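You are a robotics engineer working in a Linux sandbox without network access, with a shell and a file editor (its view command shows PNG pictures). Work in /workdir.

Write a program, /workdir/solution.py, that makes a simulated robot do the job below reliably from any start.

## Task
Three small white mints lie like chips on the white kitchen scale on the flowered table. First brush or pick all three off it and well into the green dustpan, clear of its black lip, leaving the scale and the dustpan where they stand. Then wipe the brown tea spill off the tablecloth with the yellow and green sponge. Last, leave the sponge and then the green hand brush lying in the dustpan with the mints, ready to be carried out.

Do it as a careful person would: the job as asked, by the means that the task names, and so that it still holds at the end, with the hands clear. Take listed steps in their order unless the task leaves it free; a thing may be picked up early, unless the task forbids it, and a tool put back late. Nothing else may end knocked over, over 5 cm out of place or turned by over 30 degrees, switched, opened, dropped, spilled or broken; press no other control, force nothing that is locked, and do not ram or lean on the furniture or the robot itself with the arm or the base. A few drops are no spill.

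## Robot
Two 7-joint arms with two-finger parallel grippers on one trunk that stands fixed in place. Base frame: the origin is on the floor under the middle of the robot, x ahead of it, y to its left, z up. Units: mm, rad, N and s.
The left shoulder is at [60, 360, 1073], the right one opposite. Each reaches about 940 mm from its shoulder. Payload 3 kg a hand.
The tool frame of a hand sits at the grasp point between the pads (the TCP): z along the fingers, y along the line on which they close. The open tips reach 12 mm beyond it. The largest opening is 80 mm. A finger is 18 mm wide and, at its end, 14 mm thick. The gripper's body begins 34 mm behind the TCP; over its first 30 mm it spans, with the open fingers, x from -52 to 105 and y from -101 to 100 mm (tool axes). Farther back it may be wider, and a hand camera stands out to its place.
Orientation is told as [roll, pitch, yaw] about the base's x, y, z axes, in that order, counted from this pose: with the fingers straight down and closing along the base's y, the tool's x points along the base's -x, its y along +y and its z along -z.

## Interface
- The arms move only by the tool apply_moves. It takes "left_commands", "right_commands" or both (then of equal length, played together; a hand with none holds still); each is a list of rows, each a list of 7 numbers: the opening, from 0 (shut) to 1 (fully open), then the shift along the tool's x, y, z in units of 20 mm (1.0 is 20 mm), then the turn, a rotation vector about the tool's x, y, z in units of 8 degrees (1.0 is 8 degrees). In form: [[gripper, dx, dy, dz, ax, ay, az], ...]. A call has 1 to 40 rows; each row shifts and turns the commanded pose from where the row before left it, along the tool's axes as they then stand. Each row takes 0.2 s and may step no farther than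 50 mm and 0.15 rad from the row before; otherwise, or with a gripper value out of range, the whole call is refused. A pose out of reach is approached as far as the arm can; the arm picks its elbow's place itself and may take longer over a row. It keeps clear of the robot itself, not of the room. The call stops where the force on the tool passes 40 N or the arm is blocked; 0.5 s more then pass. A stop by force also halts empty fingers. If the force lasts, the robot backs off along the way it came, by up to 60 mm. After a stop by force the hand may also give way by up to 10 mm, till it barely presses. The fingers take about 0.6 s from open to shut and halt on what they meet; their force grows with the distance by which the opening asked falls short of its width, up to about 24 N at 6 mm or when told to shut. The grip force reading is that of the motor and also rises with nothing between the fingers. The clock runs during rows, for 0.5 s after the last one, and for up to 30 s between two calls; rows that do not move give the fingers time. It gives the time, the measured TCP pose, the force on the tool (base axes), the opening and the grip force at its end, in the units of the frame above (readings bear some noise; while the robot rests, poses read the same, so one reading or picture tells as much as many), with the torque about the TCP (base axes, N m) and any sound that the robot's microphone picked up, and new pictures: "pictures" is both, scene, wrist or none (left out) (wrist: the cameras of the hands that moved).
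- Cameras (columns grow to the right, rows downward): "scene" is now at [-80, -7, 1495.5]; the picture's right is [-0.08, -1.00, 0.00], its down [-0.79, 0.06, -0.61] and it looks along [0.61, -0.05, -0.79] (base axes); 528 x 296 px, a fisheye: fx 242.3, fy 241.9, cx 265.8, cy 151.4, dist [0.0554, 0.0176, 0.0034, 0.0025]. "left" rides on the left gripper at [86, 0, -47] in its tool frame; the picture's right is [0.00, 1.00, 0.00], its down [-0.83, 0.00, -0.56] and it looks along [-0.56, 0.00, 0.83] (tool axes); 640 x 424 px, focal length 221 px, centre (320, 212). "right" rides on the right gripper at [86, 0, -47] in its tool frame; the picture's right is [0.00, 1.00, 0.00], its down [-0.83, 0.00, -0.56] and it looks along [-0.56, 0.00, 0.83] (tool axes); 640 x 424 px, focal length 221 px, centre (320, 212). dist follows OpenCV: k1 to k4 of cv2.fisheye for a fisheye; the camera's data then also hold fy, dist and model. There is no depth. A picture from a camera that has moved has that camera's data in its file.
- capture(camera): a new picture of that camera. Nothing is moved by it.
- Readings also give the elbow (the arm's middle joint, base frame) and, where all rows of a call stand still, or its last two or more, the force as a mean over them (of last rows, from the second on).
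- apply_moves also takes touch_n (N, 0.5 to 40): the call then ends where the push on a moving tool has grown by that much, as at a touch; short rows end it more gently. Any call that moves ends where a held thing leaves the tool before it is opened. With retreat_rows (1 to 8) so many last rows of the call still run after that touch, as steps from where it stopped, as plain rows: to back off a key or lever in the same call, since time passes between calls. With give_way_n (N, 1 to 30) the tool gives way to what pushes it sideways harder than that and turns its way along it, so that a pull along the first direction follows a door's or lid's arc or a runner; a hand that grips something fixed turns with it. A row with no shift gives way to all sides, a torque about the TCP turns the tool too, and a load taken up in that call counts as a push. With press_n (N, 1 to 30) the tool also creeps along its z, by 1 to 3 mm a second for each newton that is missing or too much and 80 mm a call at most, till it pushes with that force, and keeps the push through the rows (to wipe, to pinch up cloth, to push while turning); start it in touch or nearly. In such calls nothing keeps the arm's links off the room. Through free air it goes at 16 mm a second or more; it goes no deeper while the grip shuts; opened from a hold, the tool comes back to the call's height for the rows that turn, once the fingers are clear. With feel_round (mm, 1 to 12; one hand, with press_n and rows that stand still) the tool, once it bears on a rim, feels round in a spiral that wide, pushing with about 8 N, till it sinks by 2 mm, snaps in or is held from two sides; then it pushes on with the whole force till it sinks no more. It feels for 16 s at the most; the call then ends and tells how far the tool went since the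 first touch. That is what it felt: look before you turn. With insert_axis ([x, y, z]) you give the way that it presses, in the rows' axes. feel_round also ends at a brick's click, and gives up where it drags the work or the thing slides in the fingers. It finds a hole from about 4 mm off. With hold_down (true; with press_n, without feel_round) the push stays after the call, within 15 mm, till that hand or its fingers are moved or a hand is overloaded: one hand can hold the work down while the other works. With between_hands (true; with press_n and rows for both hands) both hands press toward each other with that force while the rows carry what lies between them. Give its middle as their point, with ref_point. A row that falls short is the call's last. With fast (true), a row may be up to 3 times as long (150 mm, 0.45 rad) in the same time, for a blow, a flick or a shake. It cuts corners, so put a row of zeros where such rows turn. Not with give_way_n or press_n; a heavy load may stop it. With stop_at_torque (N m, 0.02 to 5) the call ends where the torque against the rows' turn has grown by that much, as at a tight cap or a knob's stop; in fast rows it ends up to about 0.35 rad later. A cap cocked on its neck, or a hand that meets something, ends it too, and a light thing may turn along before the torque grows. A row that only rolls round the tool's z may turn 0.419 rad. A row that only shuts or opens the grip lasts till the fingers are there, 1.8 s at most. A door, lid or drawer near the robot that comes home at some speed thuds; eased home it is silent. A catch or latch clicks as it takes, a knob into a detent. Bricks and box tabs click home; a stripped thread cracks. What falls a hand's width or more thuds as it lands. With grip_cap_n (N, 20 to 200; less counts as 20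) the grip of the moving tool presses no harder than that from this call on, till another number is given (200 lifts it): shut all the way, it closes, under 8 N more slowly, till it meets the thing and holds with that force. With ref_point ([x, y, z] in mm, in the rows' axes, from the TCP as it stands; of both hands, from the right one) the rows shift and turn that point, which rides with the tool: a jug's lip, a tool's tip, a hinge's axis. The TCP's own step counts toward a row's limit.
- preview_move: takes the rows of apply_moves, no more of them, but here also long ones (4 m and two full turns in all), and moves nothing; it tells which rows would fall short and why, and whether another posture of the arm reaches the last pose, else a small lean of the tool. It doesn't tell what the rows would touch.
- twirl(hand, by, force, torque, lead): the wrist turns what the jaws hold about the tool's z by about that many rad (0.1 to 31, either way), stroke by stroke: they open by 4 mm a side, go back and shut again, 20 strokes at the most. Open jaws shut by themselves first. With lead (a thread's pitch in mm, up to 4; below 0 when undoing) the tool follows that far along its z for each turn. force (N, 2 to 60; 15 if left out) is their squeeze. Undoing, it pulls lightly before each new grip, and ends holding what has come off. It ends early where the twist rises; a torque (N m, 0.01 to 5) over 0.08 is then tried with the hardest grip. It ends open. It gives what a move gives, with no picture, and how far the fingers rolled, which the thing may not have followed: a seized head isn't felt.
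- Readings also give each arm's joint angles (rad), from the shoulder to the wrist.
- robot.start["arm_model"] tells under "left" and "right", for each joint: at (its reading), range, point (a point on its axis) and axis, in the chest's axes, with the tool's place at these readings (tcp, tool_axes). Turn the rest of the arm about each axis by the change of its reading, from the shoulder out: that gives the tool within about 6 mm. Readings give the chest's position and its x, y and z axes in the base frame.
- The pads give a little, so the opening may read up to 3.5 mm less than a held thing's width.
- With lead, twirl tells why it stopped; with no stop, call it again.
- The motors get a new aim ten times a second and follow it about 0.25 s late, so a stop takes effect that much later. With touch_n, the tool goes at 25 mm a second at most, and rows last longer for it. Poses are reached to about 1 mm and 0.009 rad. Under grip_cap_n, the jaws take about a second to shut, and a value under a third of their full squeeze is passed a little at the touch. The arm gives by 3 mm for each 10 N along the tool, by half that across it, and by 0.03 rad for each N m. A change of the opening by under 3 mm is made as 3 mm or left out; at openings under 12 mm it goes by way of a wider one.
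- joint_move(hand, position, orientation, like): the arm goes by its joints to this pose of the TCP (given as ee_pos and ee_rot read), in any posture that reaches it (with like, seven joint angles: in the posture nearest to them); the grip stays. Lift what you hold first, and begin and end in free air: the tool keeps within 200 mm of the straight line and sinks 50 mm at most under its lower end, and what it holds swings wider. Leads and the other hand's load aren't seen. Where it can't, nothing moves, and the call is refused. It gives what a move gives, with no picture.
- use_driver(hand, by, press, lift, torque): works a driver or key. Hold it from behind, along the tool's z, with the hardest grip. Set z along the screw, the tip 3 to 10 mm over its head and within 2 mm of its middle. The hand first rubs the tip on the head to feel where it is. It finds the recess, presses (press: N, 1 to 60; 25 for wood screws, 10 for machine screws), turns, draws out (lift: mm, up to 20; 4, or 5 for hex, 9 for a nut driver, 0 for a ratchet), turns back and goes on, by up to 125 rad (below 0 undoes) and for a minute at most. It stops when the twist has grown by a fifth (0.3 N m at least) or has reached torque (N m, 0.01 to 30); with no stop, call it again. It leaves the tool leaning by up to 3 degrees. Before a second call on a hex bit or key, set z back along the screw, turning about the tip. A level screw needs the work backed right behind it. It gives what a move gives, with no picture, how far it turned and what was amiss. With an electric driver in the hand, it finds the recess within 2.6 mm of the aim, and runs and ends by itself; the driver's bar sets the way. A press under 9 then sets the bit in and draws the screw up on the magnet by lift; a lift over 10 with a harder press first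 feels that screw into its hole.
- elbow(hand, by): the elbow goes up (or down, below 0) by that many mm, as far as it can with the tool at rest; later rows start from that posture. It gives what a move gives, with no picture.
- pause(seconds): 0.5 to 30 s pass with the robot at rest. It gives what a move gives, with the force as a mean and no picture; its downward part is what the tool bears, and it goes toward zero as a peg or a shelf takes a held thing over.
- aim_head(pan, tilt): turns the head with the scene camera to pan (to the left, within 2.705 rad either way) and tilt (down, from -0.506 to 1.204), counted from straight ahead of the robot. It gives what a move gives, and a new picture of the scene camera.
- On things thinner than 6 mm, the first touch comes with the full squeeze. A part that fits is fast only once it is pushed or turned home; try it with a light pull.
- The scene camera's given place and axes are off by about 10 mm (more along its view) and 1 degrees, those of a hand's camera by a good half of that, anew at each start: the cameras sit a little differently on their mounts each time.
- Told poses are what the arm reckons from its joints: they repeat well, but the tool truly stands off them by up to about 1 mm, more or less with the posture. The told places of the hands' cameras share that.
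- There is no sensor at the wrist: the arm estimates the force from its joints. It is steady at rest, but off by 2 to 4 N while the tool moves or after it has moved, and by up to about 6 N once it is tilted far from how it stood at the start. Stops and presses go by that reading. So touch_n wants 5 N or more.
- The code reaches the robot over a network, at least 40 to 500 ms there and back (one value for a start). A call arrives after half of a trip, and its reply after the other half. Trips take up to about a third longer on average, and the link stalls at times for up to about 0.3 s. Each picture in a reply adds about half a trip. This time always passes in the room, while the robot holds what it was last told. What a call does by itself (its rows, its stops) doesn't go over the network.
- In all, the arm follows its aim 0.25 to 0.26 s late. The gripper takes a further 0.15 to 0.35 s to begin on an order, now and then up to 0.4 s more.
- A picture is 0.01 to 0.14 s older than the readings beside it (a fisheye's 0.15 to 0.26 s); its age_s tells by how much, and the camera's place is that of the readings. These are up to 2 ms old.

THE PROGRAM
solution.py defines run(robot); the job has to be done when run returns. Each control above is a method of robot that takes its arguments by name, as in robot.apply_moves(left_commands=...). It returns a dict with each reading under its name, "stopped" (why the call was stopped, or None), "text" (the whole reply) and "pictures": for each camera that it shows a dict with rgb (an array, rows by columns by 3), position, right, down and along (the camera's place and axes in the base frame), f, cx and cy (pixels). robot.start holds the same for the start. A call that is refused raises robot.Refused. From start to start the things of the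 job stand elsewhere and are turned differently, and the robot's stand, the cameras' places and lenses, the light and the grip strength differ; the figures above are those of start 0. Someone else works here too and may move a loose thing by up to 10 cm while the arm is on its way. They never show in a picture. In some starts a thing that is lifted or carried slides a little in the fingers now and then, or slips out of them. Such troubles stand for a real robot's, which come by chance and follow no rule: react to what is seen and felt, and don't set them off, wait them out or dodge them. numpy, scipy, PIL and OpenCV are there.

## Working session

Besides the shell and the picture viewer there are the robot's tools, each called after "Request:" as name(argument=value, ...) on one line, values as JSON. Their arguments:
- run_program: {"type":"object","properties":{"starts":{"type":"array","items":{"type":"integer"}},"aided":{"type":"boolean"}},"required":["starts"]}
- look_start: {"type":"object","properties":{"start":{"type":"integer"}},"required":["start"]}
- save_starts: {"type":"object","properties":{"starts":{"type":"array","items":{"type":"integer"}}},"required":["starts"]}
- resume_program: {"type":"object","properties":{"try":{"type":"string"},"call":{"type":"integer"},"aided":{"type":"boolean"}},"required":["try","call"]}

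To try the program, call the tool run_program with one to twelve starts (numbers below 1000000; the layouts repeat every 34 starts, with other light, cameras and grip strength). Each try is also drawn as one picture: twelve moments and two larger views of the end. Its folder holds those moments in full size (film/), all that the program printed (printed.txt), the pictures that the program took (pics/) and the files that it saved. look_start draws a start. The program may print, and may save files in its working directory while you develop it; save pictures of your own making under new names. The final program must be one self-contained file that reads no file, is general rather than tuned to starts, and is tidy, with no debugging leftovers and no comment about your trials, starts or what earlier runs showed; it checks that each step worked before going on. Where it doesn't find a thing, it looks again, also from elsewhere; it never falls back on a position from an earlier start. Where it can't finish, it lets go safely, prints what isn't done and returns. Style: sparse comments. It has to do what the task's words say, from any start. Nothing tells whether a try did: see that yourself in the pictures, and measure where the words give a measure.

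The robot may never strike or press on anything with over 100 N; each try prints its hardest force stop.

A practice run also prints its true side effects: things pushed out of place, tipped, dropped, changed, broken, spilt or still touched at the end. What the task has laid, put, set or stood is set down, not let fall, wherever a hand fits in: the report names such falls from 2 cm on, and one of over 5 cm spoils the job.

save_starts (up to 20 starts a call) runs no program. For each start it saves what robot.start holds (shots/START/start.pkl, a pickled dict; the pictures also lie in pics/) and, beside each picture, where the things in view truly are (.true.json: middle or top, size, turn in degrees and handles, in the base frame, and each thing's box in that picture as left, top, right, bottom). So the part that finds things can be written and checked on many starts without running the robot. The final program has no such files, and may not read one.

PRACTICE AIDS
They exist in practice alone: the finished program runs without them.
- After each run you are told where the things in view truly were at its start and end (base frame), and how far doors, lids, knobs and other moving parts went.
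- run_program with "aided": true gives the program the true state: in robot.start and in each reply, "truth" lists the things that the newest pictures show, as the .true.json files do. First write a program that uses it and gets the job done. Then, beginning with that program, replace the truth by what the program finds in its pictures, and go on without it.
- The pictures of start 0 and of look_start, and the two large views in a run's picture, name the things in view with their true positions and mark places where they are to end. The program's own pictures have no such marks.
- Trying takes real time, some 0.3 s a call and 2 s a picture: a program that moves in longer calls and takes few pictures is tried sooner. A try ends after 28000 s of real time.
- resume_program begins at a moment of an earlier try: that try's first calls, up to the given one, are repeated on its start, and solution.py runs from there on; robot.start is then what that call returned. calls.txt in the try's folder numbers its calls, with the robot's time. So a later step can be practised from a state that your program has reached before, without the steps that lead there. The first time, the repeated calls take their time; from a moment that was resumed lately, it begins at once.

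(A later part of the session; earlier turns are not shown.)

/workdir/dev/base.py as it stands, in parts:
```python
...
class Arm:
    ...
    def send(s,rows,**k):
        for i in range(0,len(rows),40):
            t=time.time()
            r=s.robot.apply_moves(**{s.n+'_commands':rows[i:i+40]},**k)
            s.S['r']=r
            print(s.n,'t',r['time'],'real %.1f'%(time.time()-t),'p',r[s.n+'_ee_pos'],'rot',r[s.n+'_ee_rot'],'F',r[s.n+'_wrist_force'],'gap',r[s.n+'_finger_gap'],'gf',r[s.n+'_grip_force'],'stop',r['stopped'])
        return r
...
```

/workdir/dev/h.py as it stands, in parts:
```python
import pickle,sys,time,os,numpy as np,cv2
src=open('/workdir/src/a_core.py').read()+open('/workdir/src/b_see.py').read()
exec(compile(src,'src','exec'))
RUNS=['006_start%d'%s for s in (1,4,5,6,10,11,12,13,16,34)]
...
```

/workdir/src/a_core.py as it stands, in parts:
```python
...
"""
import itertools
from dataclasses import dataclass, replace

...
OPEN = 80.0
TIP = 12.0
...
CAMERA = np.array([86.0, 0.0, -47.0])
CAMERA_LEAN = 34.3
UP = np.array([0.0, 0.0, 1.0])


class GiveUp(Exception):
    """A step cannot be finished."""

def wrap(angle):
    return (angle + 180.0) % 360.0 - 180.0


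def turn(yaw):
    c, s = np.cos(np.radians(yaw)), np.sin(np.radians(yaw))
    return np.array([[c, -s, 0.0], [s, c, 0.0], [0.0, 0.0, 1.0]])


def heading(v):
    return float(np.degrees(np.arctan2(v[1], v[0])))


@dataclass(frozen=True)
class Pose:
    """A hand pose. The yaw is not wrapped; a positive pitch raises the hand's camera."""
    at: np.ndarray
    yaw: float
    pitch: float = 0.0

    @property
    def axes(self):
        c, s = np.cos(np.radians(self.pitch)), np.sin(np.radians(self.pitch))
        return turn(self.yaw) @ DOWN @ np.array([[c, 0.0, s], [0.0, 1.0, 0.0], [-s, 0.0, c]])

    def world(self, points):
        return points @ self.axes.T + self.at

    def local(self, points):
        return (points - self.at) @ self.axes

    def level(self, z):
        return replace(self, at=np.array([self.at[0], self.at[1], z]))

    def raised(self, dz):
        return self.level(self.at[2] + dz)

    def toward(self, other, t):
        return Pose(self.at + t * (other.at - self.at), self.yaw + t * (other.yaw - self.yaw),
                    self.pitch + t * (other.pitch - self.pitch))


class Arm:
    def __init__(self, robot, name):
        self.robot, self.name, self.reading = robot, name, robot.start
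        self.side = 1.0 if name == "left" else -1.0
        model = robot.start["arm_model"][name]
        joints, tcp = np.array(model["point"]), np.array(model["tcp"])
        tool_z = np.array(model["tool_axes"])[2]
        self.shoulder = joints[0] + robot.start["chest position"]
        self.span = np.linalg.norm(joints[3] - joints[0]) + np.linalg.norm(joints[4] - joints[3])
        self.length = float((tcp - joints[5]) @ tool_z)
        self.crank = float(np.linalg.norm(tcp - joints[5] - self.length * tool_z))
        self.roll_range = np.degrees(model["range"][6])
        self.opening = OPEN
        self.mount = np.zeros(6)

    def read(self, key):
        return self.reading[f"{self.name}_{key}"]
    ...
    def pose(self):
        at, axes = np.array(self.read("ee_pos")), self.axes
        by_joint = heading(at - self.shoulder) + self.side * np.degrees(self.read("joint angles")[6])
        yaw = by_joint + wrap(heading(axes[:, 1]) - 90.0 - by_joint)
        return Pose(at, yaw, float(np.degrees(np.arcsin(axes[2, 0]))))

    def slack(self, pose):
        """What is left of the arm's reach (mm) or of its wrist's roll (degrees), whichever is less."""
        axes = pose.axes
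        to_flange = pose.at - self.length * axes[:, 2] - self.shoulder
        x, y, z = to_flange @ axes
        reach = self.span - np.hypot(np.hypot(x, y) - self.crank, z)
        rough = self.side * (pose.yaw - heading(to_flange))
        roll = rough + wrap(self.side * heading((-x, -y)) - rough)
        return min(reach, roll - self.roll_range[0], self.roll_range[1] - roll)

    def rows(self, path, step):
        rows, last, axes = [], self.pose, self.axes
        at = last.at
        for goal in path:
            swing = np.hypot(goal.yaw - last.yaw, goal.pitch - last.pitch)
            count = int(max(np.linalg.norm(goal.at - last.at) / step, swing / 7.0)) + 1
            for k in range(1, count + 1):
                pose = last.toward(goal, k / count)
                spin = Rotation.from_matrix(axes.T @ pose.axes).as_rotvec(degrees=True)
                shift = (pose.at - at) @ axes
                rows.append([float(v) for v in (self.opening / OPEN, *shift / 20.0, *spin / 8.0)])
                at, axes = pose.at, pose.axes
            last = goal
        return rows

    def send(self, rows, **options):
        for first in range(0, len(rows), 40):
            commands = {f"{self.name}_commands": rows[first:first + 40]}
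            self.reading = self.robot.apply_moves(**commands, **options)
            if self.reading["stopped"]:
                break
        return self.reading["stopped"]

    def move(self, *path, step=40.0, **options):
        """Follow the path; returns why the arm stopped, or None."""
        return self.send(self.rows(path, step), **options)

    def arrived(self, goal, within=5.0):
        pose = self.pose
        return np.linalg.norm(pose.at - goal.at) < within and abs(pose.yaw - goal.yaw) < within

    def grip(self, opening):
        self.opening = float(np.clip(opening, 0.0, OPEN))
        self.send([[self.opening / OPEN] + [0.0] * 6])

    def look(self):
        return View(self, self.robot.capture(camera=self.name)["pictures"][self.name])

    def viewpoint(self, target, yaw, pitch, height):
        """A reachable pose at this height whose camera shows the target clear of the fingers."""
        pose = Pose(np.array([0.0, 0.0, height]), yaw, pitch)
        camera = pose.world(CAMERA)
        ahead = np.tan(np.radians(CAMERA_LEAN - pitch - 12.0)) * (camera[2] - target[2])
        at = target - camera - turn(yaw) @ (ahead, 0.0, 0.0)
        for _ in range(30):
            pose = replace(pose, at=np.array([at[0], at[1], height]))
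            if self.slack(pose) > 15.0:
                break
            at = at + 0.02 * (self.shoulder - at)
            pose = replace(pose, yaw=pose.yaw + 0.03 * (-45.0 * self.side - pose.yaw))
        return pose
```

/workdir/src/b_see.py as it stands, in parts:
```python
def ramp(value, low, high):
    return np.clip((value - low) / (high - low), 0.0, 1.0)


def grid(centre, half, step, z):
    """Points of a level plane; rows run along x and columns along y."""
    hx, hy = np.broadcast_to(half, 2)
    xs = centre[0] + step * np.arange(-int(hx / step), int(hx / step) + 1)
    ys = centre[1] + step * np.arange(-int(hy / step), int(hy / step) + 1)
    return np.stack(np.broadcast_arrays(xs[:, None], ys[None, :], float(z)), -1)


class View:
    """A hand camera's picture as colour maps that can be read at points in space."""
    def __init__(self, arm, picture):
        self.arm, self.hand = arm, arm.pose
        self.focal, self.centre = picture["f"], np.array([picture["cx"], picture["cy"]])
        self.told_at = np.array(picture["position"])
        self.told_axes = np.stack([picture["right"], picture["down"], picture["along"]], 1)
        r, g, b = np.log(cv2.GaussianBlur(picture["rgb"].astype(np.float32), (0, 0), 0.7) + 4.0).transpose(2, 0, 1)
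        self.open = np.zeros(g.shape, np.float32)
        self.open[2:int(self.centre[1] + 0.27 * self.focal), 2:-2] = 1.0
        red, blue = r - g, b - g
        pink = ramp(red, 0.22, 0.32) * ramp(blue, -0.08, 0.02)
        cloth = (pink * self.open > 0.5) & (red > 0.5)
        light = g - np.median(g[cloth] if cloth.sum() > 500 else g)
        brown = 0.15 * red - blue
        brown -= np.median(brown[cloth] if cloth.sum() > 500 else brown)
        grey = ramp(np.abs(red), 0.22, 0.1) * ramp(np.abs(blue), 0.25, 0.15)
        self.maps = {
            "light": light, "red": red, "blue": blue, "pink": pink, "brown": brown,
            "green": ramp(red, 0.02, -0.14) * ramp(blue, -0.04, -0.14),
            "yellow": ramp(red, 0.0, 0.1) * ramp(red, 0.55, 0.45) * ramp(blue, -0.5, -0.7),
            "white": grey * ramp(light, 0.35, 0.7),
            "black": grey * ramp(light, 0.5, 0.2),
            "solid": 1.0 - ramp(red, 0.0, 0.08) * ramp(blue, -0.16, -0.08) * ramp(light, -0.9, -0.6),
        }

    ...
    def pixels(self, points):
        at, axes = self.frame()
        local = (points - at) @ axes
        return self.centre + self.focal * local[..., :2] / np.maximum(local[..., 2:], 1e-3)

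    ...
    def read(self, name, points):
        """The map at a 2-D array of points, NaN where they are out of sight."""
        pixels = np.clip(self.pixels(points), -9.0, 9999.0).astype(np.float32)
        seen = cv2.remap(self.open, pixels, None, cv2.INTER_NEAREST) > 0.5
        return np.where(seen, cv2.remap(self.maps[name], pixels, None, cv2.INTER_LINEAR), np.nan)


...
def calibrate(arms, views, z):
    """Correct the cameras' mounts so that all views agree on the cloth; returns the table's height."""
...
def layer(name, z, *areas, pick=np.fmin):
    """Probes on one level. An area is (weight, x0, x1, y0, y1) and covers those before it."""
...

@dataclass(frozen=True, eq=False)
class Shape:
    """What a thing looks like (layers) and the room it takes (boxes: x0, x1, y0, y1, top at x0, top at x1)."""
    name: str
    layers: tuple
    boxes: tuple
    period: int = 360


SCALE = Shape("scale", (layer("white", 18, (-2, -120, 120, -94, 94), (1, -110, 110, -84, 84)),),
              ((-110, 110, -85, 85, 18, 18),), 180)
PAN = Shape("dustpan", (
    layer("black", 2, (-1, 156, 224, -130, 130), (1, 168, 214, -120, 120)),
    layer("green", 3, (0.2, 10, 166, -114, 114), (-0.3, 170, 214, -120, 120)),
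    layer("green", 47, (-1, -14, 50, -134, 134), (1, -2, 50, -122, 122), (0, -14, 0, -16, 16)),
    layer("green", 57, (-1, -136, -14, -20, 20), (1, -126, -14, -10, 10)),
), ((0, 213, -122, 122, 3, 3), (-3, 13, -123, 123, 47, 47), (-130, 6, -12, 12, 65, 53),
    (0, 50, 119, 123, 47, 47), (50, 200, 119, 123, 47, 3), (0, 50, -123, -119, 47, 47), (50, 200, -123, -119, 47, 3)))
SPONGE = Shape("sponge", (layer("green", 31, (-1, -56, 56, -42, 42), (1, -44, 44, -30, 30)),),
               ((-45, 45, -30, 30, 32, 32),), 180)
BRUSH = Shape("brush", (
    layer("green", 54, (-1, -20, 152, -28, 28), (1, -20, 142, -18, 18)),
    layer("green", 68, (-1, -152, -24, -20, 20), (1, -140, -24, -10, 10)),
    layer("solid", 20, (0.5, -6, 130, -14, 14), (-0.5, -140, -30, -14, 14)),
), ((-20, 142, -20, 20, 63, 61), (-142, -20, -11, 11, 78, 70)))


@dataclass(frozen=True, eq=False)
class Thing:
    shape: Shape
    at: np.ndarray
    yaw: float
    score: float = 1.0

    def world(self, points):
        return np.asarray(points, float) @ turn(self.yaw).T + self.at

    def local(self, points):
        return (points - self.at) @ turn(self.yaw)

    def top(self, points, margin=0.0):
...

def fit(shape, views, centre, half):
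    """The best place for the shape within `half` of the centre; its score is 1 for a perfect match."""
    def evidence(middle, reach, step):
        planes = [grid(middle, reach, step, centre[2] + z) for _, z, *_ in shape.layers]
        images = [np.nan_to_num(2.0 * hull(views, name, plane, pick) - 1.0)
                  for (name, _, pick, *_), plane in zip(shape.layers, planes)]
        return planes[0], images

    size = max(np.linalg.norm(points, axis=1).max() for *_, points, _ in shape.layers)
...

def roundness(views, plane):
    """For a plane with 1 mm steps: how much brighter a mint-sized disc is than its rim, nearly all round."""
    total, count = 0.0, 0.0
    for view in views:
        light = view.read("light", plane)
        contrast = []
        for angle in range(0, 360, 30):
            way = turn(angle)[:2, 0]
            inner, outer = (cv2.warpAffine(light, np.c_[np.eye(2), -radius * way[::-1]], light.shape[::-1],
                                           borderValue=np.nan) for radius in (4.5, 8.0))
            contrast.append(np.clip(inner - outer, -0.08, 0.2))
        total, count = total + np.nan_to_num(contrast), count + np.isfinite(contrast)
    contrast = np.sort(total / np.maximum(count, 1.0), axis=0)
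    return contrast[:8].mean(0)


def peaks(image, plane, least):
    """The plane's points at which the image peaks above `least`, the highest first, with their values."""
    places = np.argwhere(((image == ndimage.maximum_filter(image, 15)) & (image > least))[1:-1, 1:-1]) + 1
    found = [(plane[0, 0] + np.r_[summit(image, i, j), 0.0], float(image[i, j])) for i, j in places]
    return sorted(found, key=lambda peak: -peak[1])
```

```bash
cd /workdir; python - <<'E'
s=open('src/b_see.py').read()
a=s.index('def roundness'); b=s.index('def peaks')
s=s[:a]+'''def rim_contrast(view, plane):
    """How much brighter a mint-sized disc is than its rim, in 12 directions from the least to the most."""
    light = view.read("light", plane)
    contrast = []
    for angle in range(0, 360, 30):
        way = turn(angle)[1::-1, 0]
        inner, outer = (cv2.warpAffine(light, np.c_[np.eye(2), radius * way], light.shape[::-1], borderValue=np.nan)
                        for radius in (4.5, 8.0))
        contrast.append(np.clip(inner - outer, -0.08, 0.2))
    return np.sort(np.nan_to_num(contrast), axis=0)


'''+s[b:]
s+='''

def heights(things, plane, table, margin=0.0):
    """The height of the table and of what stands on it, at the plane's points."""
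    tops = [thing.top(plane.reshape(-1, 3), margin) for thing in things]
    return np.max(tops, axis=0).clip(table).reshape(plane.shape[:2])


def find_mints(views, things, table, centre, half):
    """Bright white discs on the table and on the flat tops of things, the clearest first."""
    support = heights(things, grid(centre, half, 1.0, table), table)
    mints = []
    for level in (0, 3, 18, 32):
        plane = grid(centre, half, 1.0, table + level + 6.0)
        here = np.abs(support - table - level) < 1.0
        if here.any():
            scores = [rim_contrast(view, plane)[:4].mean(0) for view in views]
            if level == 0:
                scores = [score * cv2.blur(np.nan_to_num(view.read("pure", plane)), (7, 7)) for score, view in zip(scores, views)]
            else:
                scores = [score * (view.read("white", plane) > 0.5) for score, view in zip(scores, views)]
            agreed = np.sort(scores, axis=0)[-2] * here
            mints += [Thing(MINT, at - 6.0 * UP, 0.0, score) for at, score in peaks(agreed, plane, 0.07)]
    mints.sort(key=lambda mint: -mint.score)
    return [mint for k, mint in enumerate(mints) if all(apart(mint.at, other.at) > 11.0 for other in mints[:k])]


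def tea_map(views, things, plane):
    """How brown the bare cloth is, NaN where it is hidden or out of sight."""
    table = plane[0, 0, 2]
    bare = heights(things, plane, table, 6.0) <= table
    maps = []
    for view in views:
        ray = view.frame()[0] - plane
        ray /= ray[..., 2:]
        free = bare & np.all([heights(things, plane + z * ray, table, 4.0) < table + z for z in (12, 25, 45, 60)], 0)
        maps.append(np.where(free, view.read("brown", plane), np.nan))
    return np.ma.median(np.ma.masked_invalid(maps), axis=0).filled(np.nan)


def find_spill(views, things, table):
    """The points of the largest evenly brown patch; brown things that are not wet cloth are browner."""
    plane = grid(MIDDLE, (240.0, 420.0), 3.0, table)
    brown = tea_map(views, things, plane)
    labels, count = ndimage.label(ndimage.binary_opening(brown > 0.12, iterations=2))
    patches = [labels == k for k in range(1, count + 1)]
    patches = [patch for patch in patches if patch.sum() > 60 and np.mean(np.abs(brown[patch] - 0.28) < 0.12) > 0.6]
    return plane[max(patches, key=np.sum)] if patches else None
'''
s=s.replace('''            "black":''','''            "pure": ramp(red, 0.12, 0.06) * ramp(light, 0.75, 0.9),
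            "black":''')
s=s.replace('''        red, blue = r - g, b - g
''','''        if arm.load:
            outline = self.pixels(arm.load.placed(arm.pose).corners(12.0)).clip(-2000, 2000).astype(np.int32)
            cv2.fillConvexPoly(self.open, cv2.convexHull(outline), 0.0)
        red, blue = r - g, b - g
''')
a=s.index('@dataclass(frozen=True, eq=False)\nclass Shape'); b=s.index('def fit(')
s=s[:a]+'''@dataclass(frozen=True, eq=False)
class Shape:
    """How a thing looks (layers) and the room it takes (boxes: x0, x1, y0, y1, bottom, top at x0, top at x1)."""
    name: str
    layers: tuple
    boxes: tuple
    period: int = 360


MINT = Shape("mint", (), ((-7, 7, -7, 7, 0, 6, 6),))
SCALE = Shape("scale", (
    layer("white", 18, (-2, -120, 120, -94, 94), (1, -110, 110, -84, 84), (-3, 78, 94, 48, 62)),
), ((-110, 110, -85, 85, 0, 18, 18), (74, 98, 43, 67, 18, 22, 22)))
PAN = Shape("dustpan", (
    layer("black", 2, (-1, 156, 224, -130, 130), (1, 168, 214, -120, 120)),
    layer("green", 3, (0.2, 10, 166, -114, 114), (-0.3, 170, 214, -120, 120)),
    layer("green", 47, (-1, -14, 50, -134, 134), (1, -2, 50, -122, 122), (0, -14, 0, -16, 16)),
    layer("green", 57, (-1, -136, -14, -20, 20), (1, -126, -14, -10, 10)),
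), ((0, 213, -122, 122, 0, 3, 3), (-3, 13, -123, 123, 0, 47, 47), (-130, 6, -12, 12, 35, 65, 53),
    (0, 50, 119, 123, 0, 47, 47), (50, 200, 119, 123, 0, 47, 3),
    (0, 50, -123, -119, 0, 47, 47), (50, 200, -123, -119, 0, 47, 3)))
SPONGE = Shape("sponge", (
    layer("green", 31, (-1, -56, 56, -42, 42), (1, -44, 44, -30, 30)),
), ((-45, 45, -30, 30, 0, 32, 32),), 180)
BRUSH = Shape("brush", (
    layer("green", 54, (-1, -20, 152, -28, 28), (1, -20, 142, -18, 18)),
    layer("green", 68, (-1, -152, -24, -20, 20), (1, -140, -24, -10, 10)),
    layer("solid", 20, (0.5, -6, 130, -14, 14), (-0.5, -140, -30, -14, 14)),
), ((-20, 142, -19, 19, 0, 63, 61), (-142, -20, -11, 11, 53, 78, 70)))


@dataclass(frozen=True, eq=False)
class Thing:
    shape: Shape
    at: np.ndarray
    yaw: float
    score: float = 1.0

    def world(self, points):
        return np.asarray(points, float) @ turn(self.yaw).T + self.at

    def local(self, points):
        return (points - self.at) @ turn(self.yaw)

    def corners(self, margin):
        return self.world([corner for x0, x1, y0, y1, bottom, *tops in self.shape.boxes for corner in itertools.product(
            (x0 - margin, x1 + margin), (y0 - margin, y1 + margin), (bottom, max(tops)))])

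    def underside(self):
        return self.world(np.concatenate([outline(*box[:5]) for box in self.shape.boxes]))

    def top(self, points, margin=0.0):
        """The thing's height at these points when it is widened by the margin."""
        x, y, _ = self.local(points).T
        top = np.full(len(points), -np.inf)
        for x0, x1, y0, y1, _, z0, z1 in self.shape.boxes:
            inside = (x > x0 - margin) & (x < x1 + margin) & (y > y0 - margin) & (y < y1 + margin)
            top = np.where(inside, np.maximum(top, np.interp(x, (x0, x1), (z0, z1))), top)
        return top + self.at[2]

    def distance(self, points, floor):
        """The points' distance from those parts of the thing that rise above the floor."""
        x, y, z = self.local(points).T
        distance = np.full(len(points), np.inf)
        for x0, x1, y0, y1, _, z0, z1 in self.shape.boxes:
            if self.at[2] + max(z0, z1) > floor:
                aside = np.hypot(x - x.clip(x0, x1), y - y.clip(y0, y1))
                above = z - np.interp(x, (x0, x1), (z0, z1))
                distance = np.minimum(distance, np.hypot(aside, above.clip(0.0)))
        return distance


@dataclass(frozen=True)
class Load:
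    """A thing as it was grasped, with the hand's pose at that time."""
    thing: Thing
    grasp: Pose

    def placed(self, pose):
        spin = pose.yaw - self.grasp.yaw
        return replace(self.thing, at=pose.at + turn(spin) @ (self.thing.at - self.grasp.at), yaw=self.thing.yaw + spin)

    def poses(self, at, yaw):
        """The hand poses, whole turns apart, that put the thing there."""
        spins = wrap(yaw - self.thing.yaw) + np.array([-360.0, 0.0, 360.0])
        at = at + turn(spins[0]) @ (self.grasp.at - self.thing.at)
        return [Pose(at, self.grasp.yaw + spin, self.grasp.pitch) for spin in spins]


'''+s[b:]
open('src/b_see.py','w').write(s)

s=open('src/a_core.py').read()
s=s.replace('import itertools\n','import functools\nimport itertools\n')
s=s.replace('''UP = np.array([0.0, 0.0, 1.0])
''','''UP = np.array([0.0, 0.0, 1.0])
MIDDLE = np.array([650.0, 0.0, 750.0])
''')
s=s.replace('''def wrap(angle):''','''class Setback(Exception):
    """An attempt went wrong; it is worth looking and trying again."""


def wrap(angle):''')
s=s.replace('''@dataclass(frozen=True)
class Pose:''','''def apart(a, b):
    return float(np.hypot(a[0] - b[0], a[1] - b[1]))


@functools.cache
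def outline(x0, x1, y0, y1, z):
    """Points round a level rectangle."""
    xs, ys = (np.linspace(a, b, int(abs(b - a) / 5.0) + 2) for a, b in ((x0, x1), (y0, y1)))
    return np.array([(x, y, z) for x in xs for y in (y0, y1)] + [(x, y, z) for x in (x0, x1) for y in ys])


@functools.cache
def hand_points(gap):
    """The parts of the hand that lead the way down, in the tool's frame."""
    fingers = [outline(-9, 9, side * gap / 2, side * (gap / 2 + thick), z)
               for side in (-1, 1) for z, thick in ((TIP, 14), (-4, 18), (-20, 26))]
    return np.concatenate(fingers + [outline(-26, 26, -101, 101, -34), outline(-52, 105, -21, 21, -34)])


@dataclass(frozen=True)
class Pose:''')
s=s.replace('''        self.mount = np.zeros(6)
''','''        self.mount = np.zeros(6)
        self.load = None
''')
s=s.replace('''                at, axes = pose.at, pose.axes
            last = goal
        return rows
''','''                at, axes = pose.at, pose.axes
            rows.append(self.still)
            last = goal
        return rows + [self.still]
''')
s=s.replace('''    def slack(self, pose):''','''    @property
    def still(self):
        return [self.opening / OPEN] + [0.0] * 6

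    def bearing(self, point):
        return heading(point - self.shoulder)

    def slack(self, pose):''')
s=s.replace("self.send([[self.opening / OPEN] + [0.0] * 6])","self.send([self.still])")
s=s.replace("by_joint = heading(at - self.shoulder) +","by_joint = self.bearing(at) +")
s=s.replace('''        ahead = np.tan(np.radians(CAMERA_LEAN - pitch - 12.0)) * (camera[2] - target[2])''','''        ahead = np.tan(np.radians((8.0 if self.load else 22.0) - pitch)) * (camera[2] - target[2])''')
s=s.replace("CAMERA_LEAN = 34.3\n","")
open('src/a_core.py','w').write(s)
E
cat > src/c_job.py <<'E'

# Directions (yaw from the arm's bearing, pitch) from which things are looked at, in turn.
SIGHTS = ((0, 28), (-80, 14), (100, 22), (40, 0), (160, 20), (-40, 24), (70, 8))


class Job:
    def __init__(self, robot):
        self.robot = robot
        self.left, self.right = Arm(robot, "left"), Arm(robot, "right")
        self.arm = self.left
        self.table = MIDDLE[2]
        self.sights = itertools.cycle(SIGHTS)
        self.things = {}
        self.mints = []
        self.spill = None

    # Moving

    def room(self, poses, gap, load=None):
        """The clearance of the hand and its load from all things, for poses of one height."""
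        points = np.array([pose.world(hand_points(gap)) for pose in poses])
        if load:
            points = np.concatenate([points, [load.placed(pose).underside() for pose in poses]], 1)
        floor = points[..., 2].min() + 1.0
        things = [thing for thing in (*self.things.values(), *self.mints) if not load or thing is not load.thing]
        distances = [thing.distance(points.reshape(-1, 3), floor) for thing in things]
        return np.min(distances + [np.full(points[..., 0].size, 99.0)], axis=0).reshape(len(poses), -1).min(1)

    def choose(self, arm, options, gap, load=None):
        """Of (pose, cost) options, the reachable pose with the most clearance for its cost."""
        best, merit = None, -np.inf
        for pose, cost in sorted(options, key=lambda option: option[1]):
            if 12.0 - cost <= merit:
                break
            if arm.slack(pose) > 6.0 and arm.slack(pose.raised(70.0)) > 6.0:
                room = min(self.room([pose], gap, load)[0], 12.0)
                if room > 2.0 and room - cost > merit:
                    best, merit = pose, room - cost
        return best

    def travel(self, goal):
        """Take the hand to the goal over whatever stands between, a load as low as that allows."""
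        arm, start = self.arm, self.arm.pose
        count = int(apart(start.at, goal.at) / 10.0 + abs(goal.yaw - start.yaw) / 5.0) + 2
        way = [start.toward(goal, t) for t in np.linspace(0.0, 1.0, count)]
        z = min(start.at[2], goal.at[2])
        if count > 3 and not arm.load:
            z = max(z, self.table + 110.0)
        while self.room([pose.level(z - 12.0) for pose in way], arm.opening, arm.load).min() < 8.0:
            z += 5.0
        path = [pose.level(z) for pose in (start, goal) if pose.at[2] < z - 1.0]
        stopped = arm.move(*path, goal, step=24.0 if arm.load else 40.0)
        if stopped or (arm.load and not self.holding()):
            raise Setback(f"the {arm.name} hand was stopped on its way: {stopped}")

    def lower(self, goal, early):
        """Go straight down to the goal, the last part by touch; a touch over `early` above it is a setback."""
        arm = self.arm
        stopped = arm.move(goal.raised(early + 10.0), step=4.0, touch_n=8.0) or arm.move(goal, step=1.5, touch_n=6.0)
        if arm.load and not self.holding():
            raise Setback(f"the {arm.load.thing.shape.name} slipped out")
        if arm.pose.at[2] > goal.at[2] + early or apart(arm.pose.at, goal.at) > 5.0:
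            raise Setback(f"the {arm.name} hand did not get down: {stopped}")
        return stopped

    def rise(self, by):
        self.arm.move(self.arm.pose.raised(by), step=15.0)

    def park(self, arm):
        rest = Pose(np.array([350.0, arm.side * 500.0, 1080.0]), 0.0)
        if not arm.arrived(rest, 20.0):
            arm.move(arm.pose.level(max(arm.pose.at[2], self.table + 190.0)), rest)

    def use(self, arm):
        self.park(self.right if arm is self.left else self.left)
        self.arm = arm

    def holding(self):
        arm = self.arm
        if arm.load.thing.shape.name == "sponge":
            return arm.read("grip_force") > 2.0
        return arm.gap > 2.5

    # Looking

    def observe(self, target, count, height=180.0):
        """Views of the target from directions that differ from call to call."""
        arm, views = self.arm, []
        sights = [(arm.bearing(target) - arm.side * yaw, pitch) for yaw, pitch in itertools.islice(self.sights, count)]
        sights.sort(reverse=bool(arm.pose.yaw > np.mean(sights, axis=0)[0]))
        for yaw, pitch in sights:
            self.travel(arm.viewpoint(target, yaw, pitch, self.table + height))
            views.append(arm.look())
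        return views

    def sweep(self, height):
        views = []
        for arm, y in ((self.left, 130.0), (self.right, -190.0)):
            self.use(arm)
            views += self.observe(np.array([610.0, y, self.table]), 4, height)
        return views

    def survey(self):
        views = []
        for height in (260.0, 310.0, 220.0):
            views += self.sweep(height)
            table = calibrate((self.left, self.right), views, self.table)
            if table is None:
                continue
            self.table = table
            if all([self.recognise(shape, views) for shape in (SCALE, PAN, SPONGE, BRUSH)]):
                self.spill = find_spill(views, self.things.values(), table)
                if self.spill is not None:
                    return
        missing = {"scale", "dustpan", "sponge", "brush"} - set(self.things)
        raise GiveUp(f"cannot find the {', '.join(missing) or 'tea'}")

    def recognise(self, shape, views):
        found = fit(shape, views, np.array([*MIDDLE[:2], self.table]), (280.0, 460.0))
        if found.score > 0.62:
            self.things[shape.name] = found
        return found.score > 0.62

    def locate(self, shape):
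        """Find a thing afresh: where it was last seen, else anywhere on the table."""
        last = self.things[shape.name].at
        if not (self.recognise(shape, self.observe(last, 3)) or self.recognise(shape, self.observe(last, 4, 260.0))):
            arm = self.arm
            views = self.sweep(280.0)
            self.use(arm)
            if not self.recognise(shape, views):
                raise Setback(f"cannot see the {shape.name}")
        return self.things[shape.name]

    def look_for_mints(self, centre, half, count=3):
        views = self.observe(centre, count, 170.0)
        seen = find_mints(views, self.things.values(), self.table, centre, half)
        elsewhere = [mint for mint in self.mints if np.abs(mint.at - centre)[:2].max() > half - 5.0]
        self.mints = (elsewhere + [mint for mint in seen if all(apart(mint.at, m.at) > 11.0 for m in elsewhere)])[:3]

    # The mints

    def binned(self, mint):
        x, y, z = self.things["dustpan"].local(mint.at)
        return 0.0 < x < 125.0 and abs(y) < 120.0 and z < 10.0

    def near_side(self):
        """Which side of the pan, as a sign of its y, is nearer to the robot."""
        return np.sign(self.things["dustpan"].local(np.zeros(3))[1])

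    def upright_poses(self, arm, at):
        """Options for a hand at this point, the nearly upright and untwisted ones first."""
        easy = arm.bearing(at) - 45.0 * arm.side
        return [(Pose(at, easy + swing, pitch), 0.004 * abs(swing) + 0.3 * abs(pitch))
                for swing in range(-160, 161, 8) for pitch in (0.0, 8.0, -8.0, 16.0)]

    def mint_place(self, arm):
        pan, side = self.things["dustpan"], self.near_side()
        options = []
        for x, y in itertools.product(range(30, 101, 10), range(40, 101, 10)):
            at = pan.world((x, side * y, 3.0 + TIP + 5.0))
            if all(apart(at, mint.at) > 19.0 for mint in self.mints):
                options += [(pose, cost + 0.1 * np.hypot(x - 30, y - 100)) for pose, cost in self.upright_poses(arm, at)]
        return self.choose(arm, options, 26.0)

    def pick_mint(self, mint):
        self.mints.remove(mint)
        at = mint.at + (TIP + 1.2) * UP
        for arm, opening in itertools.product((self.right, self.left), (36.0, 26.0)):
            grasp = self.choose(arm, self.upright_poses(arm, at), opening)
            if grasp and self.mint_place(arm):
                break
        else:
            raise GiveUp("a mint lies where the hands cannot get at it")
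        self.use(arm)
        arm.opening = opening
        self.travel(grasp.raised(42.0))
        if rim_contrast(arm.look(), grid(mint.at, 10.0, 1.0, mint.at[2] + 6.0))[-4, 9:12, 9:12].max() < 0.08:
            raise Setback("the mint is no longer there")
        if self.lower(grasp, 3.0):
            self.rise(1.5)
        arm.grip(0.0)
        if not 2.5 < arm.gap < 17.0:
            arm.grip(opening)
            raise Setback("the fingers missed the mint")
        arm.load = Load(mint, arm.pose)

    def put_mint(self):
        arm = self.arm
        goal = self.mint_place(arm)
        if goal is None:
            raise GiveUp("there is no room for a mint in the dustpan")
        self.travel(goal.raised(30.0))
        self.lower(goal, 6.0)
        self.mints.append(replace(arm.load.thing, at=goal.level(self.table + 3.0).at))
        self.release(26.0)

    def release(self, opening):
        self.arm.grip(opening)
        self.arm.load = None
        self.rise(60.0)

    def search_mints(self, last_at):
        """Look in the likely places, then all over the work area, until three mints are known."""
        scale, pan = self.things["scale"].at, self.things["dustpan"].world((100.0, 0.0, 0.0))
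        likely = [last_at, scale, pan] if apart(last_at, scale) > 90.0 else [scale, pan]
        around = [np.array([x, y, self.table]) for x in (last_at[0] - 90, last_at[0] + 110) for y in (-330, -130, 70, 270)]
        for centre in likely + sorted(around, key=lambda centre: apart(centre, last_at)):
            if len(self.mints) == 3:
                return
            self.use(self.left if centre[1] > 60.0 else self.right)
            self.look_for_mints(centre, 135.0)
        if len(self.mints) < 3:
            raise Setback("cannot find all three mints")

    def clear_mints(self):
        while True:
            if not self.arm.load:
                self.search_mints(self.arm.pose.at if self.mints else self.things["scale"].at)
                strays = [mint for mint in self.mints if not self.binned(mint)]
                if not strays:
                    self.use(self.left)
                    self.look_for_mints(self.things["dustpan"].world((80.0, 0.0, 0.0)), 135.0)
                    if sum(map(self.binned, self.mints)) == 3:
                        return
                    raise Setback("not all mints are seen in the dustpan")
                self.pick_mint(min(strays, key=lambda mint: apart(mint.at, self.things["dustpan"].at)))
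            self.put_mint()

    # The sponge and the brush

    def grasp(self, thing, options, opening, closed):
        arm = self.arm
        pose = self.choose(arm, options, opening)
        if pose is None:
            raise GiveUp(f"the {thing.shape.name} lies where the hand cannot get at it")
        arm.opening = opening
        self.travel(pose.raised(60.0))
        if not still_there(thing, arm.look()):
            raise Setback(f"the {thing.shape.name} has moved")
        self.lower(pose, 4.0)
        arm.grip(closed)
        arm.load = Load(thing, arm.pose)
        if not self.holding():
            arm.grip(opening)
            raise Setback(f"the fingers missed the {thing.shape.name}")

    def take_sponge(self):
        if not self.arm.load:
            self.use(self.left)
            sponge = self.locate(SPONGE)
            options = [(Pose(sponge.world((x, 0.0, z)), sponge.yaw + spin), 0.25 * abs(x) + 0.8 * (z - 26.0))
                       for x in range(-18, 19, 6) for z in (26.0, 30.0, 34.0) for spin in range(-360, 361, 180)]
            self.grasp(sponge, options, OPEN, 40.0)

    def plan_strokes(self, tea):
        """Straight strokes, clear of all things, that together take the sponge over the tea."""
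        arm, load = self.arm, self.arm.load
        middle, strokes = tea.mean(0), []
        for yaw in range(0, 360, 15):
            frame = Thing(SPONGE, middle, yaw)
            u, v, _ = frame.local(tea).T
            along = np.arange(u.min() - 24.0, u.max() + 25.0, 8.0)
            for lane in np.arange(v.min() - 8.0, v.max() + 9.0, 8.0):
                poses = [max(load.poses(frame.world((x, lane, -3.0)), yaw), key=arm.slack) for x in along]
                free = np.array([arm.slack(pose) > 8.0 for pose in poses])
                if free.any():
                    free &= self.room(poses, arm.opening, load) > 6.0
                for (run,) in ndimage.find_objects(ndimage.label(free)[0]):
                    first, last = along[run][[0, -1]]
                    rubbed = (np.minimum(last, u + 40.0) - np.maximum(first, u - 40.0)).clip(0.0, 50.0) / 50.0
                    strokes.append((poses[run][0], poses[run][-1], rubbed * ramp(np.abs(v - lane), 29.0, 22.0)))
        chosen, wet, yaw = [], np.ones(len(tea)), arm.pose.yaw
        while strokes and len(chosen) < 4:
            start, end, rubbed = max(strokes, key=lambda s: np.minimum(wet, s[2]).sum() / (1 + abs(s[0].yaw - yaw) / 900))
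            if np.minimum(wet, rubbed).mean() < 0.003:
                break
            chosen.append((start, end))
            wet, yaw = (wet - rubbed).clip(0.0), start.yaw
        return chosen

    def tea_left(self):
        """The points of the spill and its surroundings that are still brown."""
        middle = self.spill.mean(0)
        plane = grid(middle, np.abs(self.spill - middle)[:, :2].max(0) + 25.0, 2.0, self.table)
        wetted = tuple(np.rint((self.spill - plane[0, 0])[:, :2].T / 2.0).astype(int))
        things = [thing for thing in self.things.values() if thing is not self.arm.load.thing]
        views = []
        for _ in range(5):
            views += self.observe(middle, 1, 125.0)
            brown = tea_map(views, things, plane)
            if len(views) > 1 and np.isnan(brown[wetted]).mean() < 0.01:
                return plane[ndimage.binary_opening(brown > 0.1, np.ones((2, 2)))]
        raise Setback("cannot see the whole of the spill")

    def wipe(self):
        tea = self.spill
        self.take_sponge()
        for _ in range(5):
            strokes = self.plan_strokes(tea)
            if not strokes:
                raise GiveUp("the sponge cannot get at the tea")
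            for start, end in strokes:
                self.travel(start.raised(24.0))
                self.lower(start.raised(-5.0), 14.0)
                z = self.arm.pose.at[2] - 3.0
                start, end = start.level(z), end.level(z)
                if self.arm.move(start, end, start, end, start, step=10.0):
                    raise Setback("a stroke was stopped")
            tea = self.tea_left()
            if len(tea) < 5:
                return
        raise GiveUp("some tea does not come off")

    def set_down(self, places, opening):
        """Set the load down in the pan at the best of the places: (x, y, yaw, cost) in the pan's frame."""
        arm, load, pan, side = self.arm, self.arm.load, self.things["dustpan"], self.near_side()
        options = [(pose, cost) for x, y, yaw, cost in places
                   for pose in load.poses(pan.world((x, side * y, 3.0)), pan.yaw + side * yaw)]
        goal = self.choose(arm, options, opening, load)
        if goal is None:
            raise GiveUp(f"there is no room for the {load.thing.shape.name} in the dustpan")
        self.travel(goal.raised(30.0))
        self.lower(goal.raised(-8.0), 16.0)
        self.things[load.thing.shape.name] = load.placed(goal)
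        self.release(opening)

    def stow_sponge(self):
        self.take_sponge()
        places = [(115 + dx, -58 + dy, 69 + spin + half, 0.3 * np.hypot(dx, dy) + 0.1 * abs(spin))
                  for dx in (-4, 0, 4, 8) for dy in (-4, 0, 4, 8, 16) for spin in (-10, 0, 10, 21) for half in (0, 180)]
        self.set_down(places, 74.0)

    def stow_brush(self):
        if not self.arm.load:
            self.use(self.left)
            brush = self.locate(BRUSH)
            options = [(Pose(brush.world((x, 0.0, 53.0)), brush.yaw + spin, pitch), 0.1 * abs(x - 35) + 0.2 * abs(pitch))
                       for x in range(5, 81, 10) for pitch in (0, -6, 6, -12, 12, 20) for spin in range(-360, 361, 180)]
            self.grasp(brush, options, 62.0, 0.0)
        places = [(84 + dx, 33 + dy, -111 + spin, 0.15 * np.hypot(dx, dy) + 0.1 * abs(spin))
                  for dx in range(-24, 25, 4) for dy in range(-8, 25, 4) for spin in range(-12, 13, 3)]
        self.set_down(places, 54.0)

    # The whole job

    def attempt(self, step, tries):
        for _ in range(tries):
            try:
                return step()
            except Setback as setback:
                print(f"Setback: {setback}")
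                if self.arm.load and not self.holding():
                    self.arm.load = None
                self.rise(40.0)
        raise GiveUp("too many setbacks")

    def withdraw(self):
        """Set down what is still held, and take both hands away."""
        arm = self.arm
        if arm.load:
            arm.move(arm.pose.level(arm.load.grasp.at[2] - 25.0), step=3.0, touch_n=6.0)
            self.release(min(arm.gap + 36.0, OPEN))
        self.park(self.left)
        self.park(self.right)


def run(robot):
    job = Job(robot)
    steps = [("finding the things", job.survey, 2),
             ("putting the mints in the dustpan", job.clear_mints, 12),
             ("wiping up the tea", job.wipe, 6),
             ("leaving the sponge in the dustpan", job.stow_sponge, 6),
             ("leaving the brush in the dustpan", job.stow_brush, 6)]
    try:
        while steps:
            job.attempt(*steps[0][1:])
            print(f"Done: {steps.pop(0)[0]}")
    except (GiveUp, robot.Refused) as reason:
        print(f"Stopped, as {reason}. Not done: {'; '.join(name for name, *_ in steps)}.")
    job.withdraw()
E
cat >> src/b_see.py <<'E'


def still_there(thing, view):
    """Whether what the view shows of the thing's top has the thing's colour."""
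    name, z, _, points, weights = thing.shape.layers[0]
    inner = 0.9 * points[weights > 0] + 0.1 * points[weights > 0].mean(0)
    colour = view.read(name, thing.world(np.insert(inner, 2, z, axis=1))[None])
    return np.sum(colour < 0.3) <= 0.08 * np.isfinite(colour).sum()
E
cat > dev/hook.py <<'E'


# ---- dev hook ----
import pickle as _pk, time as _tm
_DEV=dict(views=[],truth=None)
def _fmt(p): return '(%.0f %.0f %.1f) yaw %.0f pitch %.0f'%(*p.at,p.yaw,p.pitch)
def _tr(names=('mint','sponge','hand brush','dustpan')):
    T=_DEV['truth'] or []
    return [(t['name'][:6],t['centre'],t.get('yaw'),t.get('tilt')) for t in T if t['name'] in names]
_send=Arm.send
def _s(self,rows,**o):
    t=_tm.time(); r=_send(self,rows,**o); d=self.reading
    print('  %6.1f %s %d rows %s -> %s gap %.1f gf %.1f F %s %s [%.0fs]'%(d['time'],self.name[0],len(rows),o or '',_fmt(self.pose),self.gap,self.read('grip_force'),self.read('wrist_force'),('STOP '+r) if r else '',_tm.time()-t))
    return r
Arm.send=_s
def _look(self):
    r=self.robot.capture(camera=self.name); pic=r['pictures'][self.name]
    _DEV['truth']=r.get('truth')
    ld=self.load and dict(shape=self.load.thing.shape.name,at=self.load.thing.at,yaw=self.load.thing.yaw,g=(self.load.grasp.at,self.load.grasp.yaw,self.load.grasp.pitch))
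    _DEV['views'].append(dict(arm=self.name,pic=pic,gap=self.gap,at=self.pose.at,yaw=self.pose.yaw,axes=self.axes,truth=r.get('truth'),load=ld,mount=self.mount,tag=''))
    print('  look',len(_DEV['views'])-1,_tr())
    return View(self,pic)
Arm.look=_look
def _wrapf(name,show):
    f=globals()[name]
    def g(*a,**k):
        t=_tm.time(); r=f(*a,**k); print(' *',name,show(r),'[%.1fs]'%(_tm.time()-t)); return r
    globals()[name]=g
_wrapf('fit',lambda r:(r.shape.name,r.at.round(1).tolist(),round(r.yaw,1),round(r.score,2)))
_wrapf('find_mints',lambda r:[(m.at.round(1).tolist(),round(m.score,3)) for m in r])
_wrapf('find_spill',lambda r:None if r is None else (len(r),r.min(0).round().tolist(),r.max(0).round().tolist()))
_wrapf('calibrate',lambda r:r)
_wrapf('still_there',lambda r:r)
def _wrapm(name,show):
    f=getattr(Job,name)
    def g(*a,**k):
        t=_tm.time(); r=f(*a,**k); print(' *',name,show(r),'[%.1fs]'%(_tm.time()-t)); return r
    setattr(Job,name,g)
_wrapm('plan_strokes',lambda r:[(_fmt(a),_fmt(b)) for a,b in r])
_wrapm('tea_left',len)
_ch=Job.choose
def _choose(self,arm,options,gap,load=None):
    t=_tm.time(); r=_ch(self,arm,options,gap,load)
    print(' * choose',arm.name,r and (_fmt(r),'room %.1f slack %.0f'%(self.room([r],gap,load)[0],arm.slack(r))),'[%.1fs]'%(_tm.time()-t)); return r
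Job.choose=_choose
_run=run
def run(robot):
    try: _run(robot)
    finally: _pk.dump(_DEV['views'],open('views.pkl','wb'))
E
cat > build.sh <<'E'
#!/bin/bash
cd /workdir
{ cat src/a_core.py; cat src/b_see.py; echo; cat src/c_job.py; for f in "$@"; do cat $f; done; } > solution.py
python -c "import ast;ast.parse(open('/workdir/solution.py').read())" && wc -l solution.py
E
chmod +x build.sh; ./build.sh dev/hook.py
cat > dev/t10.py <<'E'
exec(open('/workdir/dev/h.py').read())
for run in RUNS:
    V,z=load(run); W=[V[i] for i in (2,3,4,5,12,13,14,15)]
    T=[fit(s,W,np.array([650,0,z]),(280,460)) for s in (SCALE,PAN,SPONGE,BRUSH)]
    t=time.time(); sp=find_spill(W,T,z); t1=time.time()
    m=find_mints(V[13:16],T,z,T[0].at,135.)
    print(run,round(T[0].yaw),len(sp),(sp.mean(0)-T[0].at).round(),round(t1-t,1),[(x.at.round().tolist(),round(x.score,2)) for x in m],round(time.time()-t1,1),still_there(T[2],V[11]),still_there(T[3],V[8]))
E
python dev/t10.py
```

```text
961 solution.py
006_start1 0 496 [ 61. 191.   0.] 0.2 [([507.0, -289.0, 768.0], 0.2), ([553.0, -136.0, 768.0], 0.19), ([482.0, -176.0, 768.0], 0.16)] 0.2 True True
006_start4 0 509 [ 62. 191.  -0.] 0.2 [([556.0, -316.0, 768.0], 0.2), ([659.0, -315.0, 768.0], 0.19), ([561.0, -222.0, 768.0], 0.18)] 0.2 True True
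006_start5 0 500 [ 61. 190.   0.] 0.1 [([569.0, -243.0, 768.0], 0.2), ([523.0, -246.0, 768.0], 0.19), ([440.0, -147.0, 768.0], 0.08)] 0.2 True True
006_start6 0 510 [ 61. 190.  -0.] 0.2 [([625.0, -183.0, 768.0], 0.2), ([485.0, -336.0, 768.0], 0.19), ([489.0, -241.0, 768.0], 0.16)] 0.2 True True
006_start10 0 505 [ 62. 189.   0.] 0.2 [([556.0, -140.0, 768.0], 0.19), ([509.0, -136.0, 768.0], 0.19), ([563.0, -286.0, 768.0], 0.18)] 0.2 True True
006_start11 0 492 [ 62. 190.  -0.] 0.2 [([616.0, -153.0, 768.0], 0.18), ([620.0, -216.0, 768.0], 0.17), ([538.0, -102.0, 768.0], 0.12)] 0.2 True True
006_start12 0 513 [ 61. 190.   0.] 0.1 [([474.0, -286.0, 767.0], 0.18), ([557.0, -203.0, 767.0], 0.18), ([607.0, -213.0, 767.0], 0.16)] 0.2 True True
006_start13 0 506 [ 63. 190.   0.] 0.2 [([542.0, -286.0, 768.0], 0.2), ([529.0, -201.0, 768.0], 0.18), ([545.0, -136.0, 768.0], 0.18)] 0.2 True True
006_start16 0 514 [ 61. 191.  -0.] 0.2 [([452.0, -252.0, 767.0], 0.18), ([474.0, -314.0, 767.0], 0.17), ([481.0, -255.0, 767.0], 0.17)] 0.2 True True
006_start34 0 503 [ 61. 191.   0.] 0.2 [([645.0, -203.0, 768.0], 0.19), ([654.0, -320.0, 768.0], 0.18), ([531.0, -260.0, 768.0], 0.17)] 0.2 True True
```

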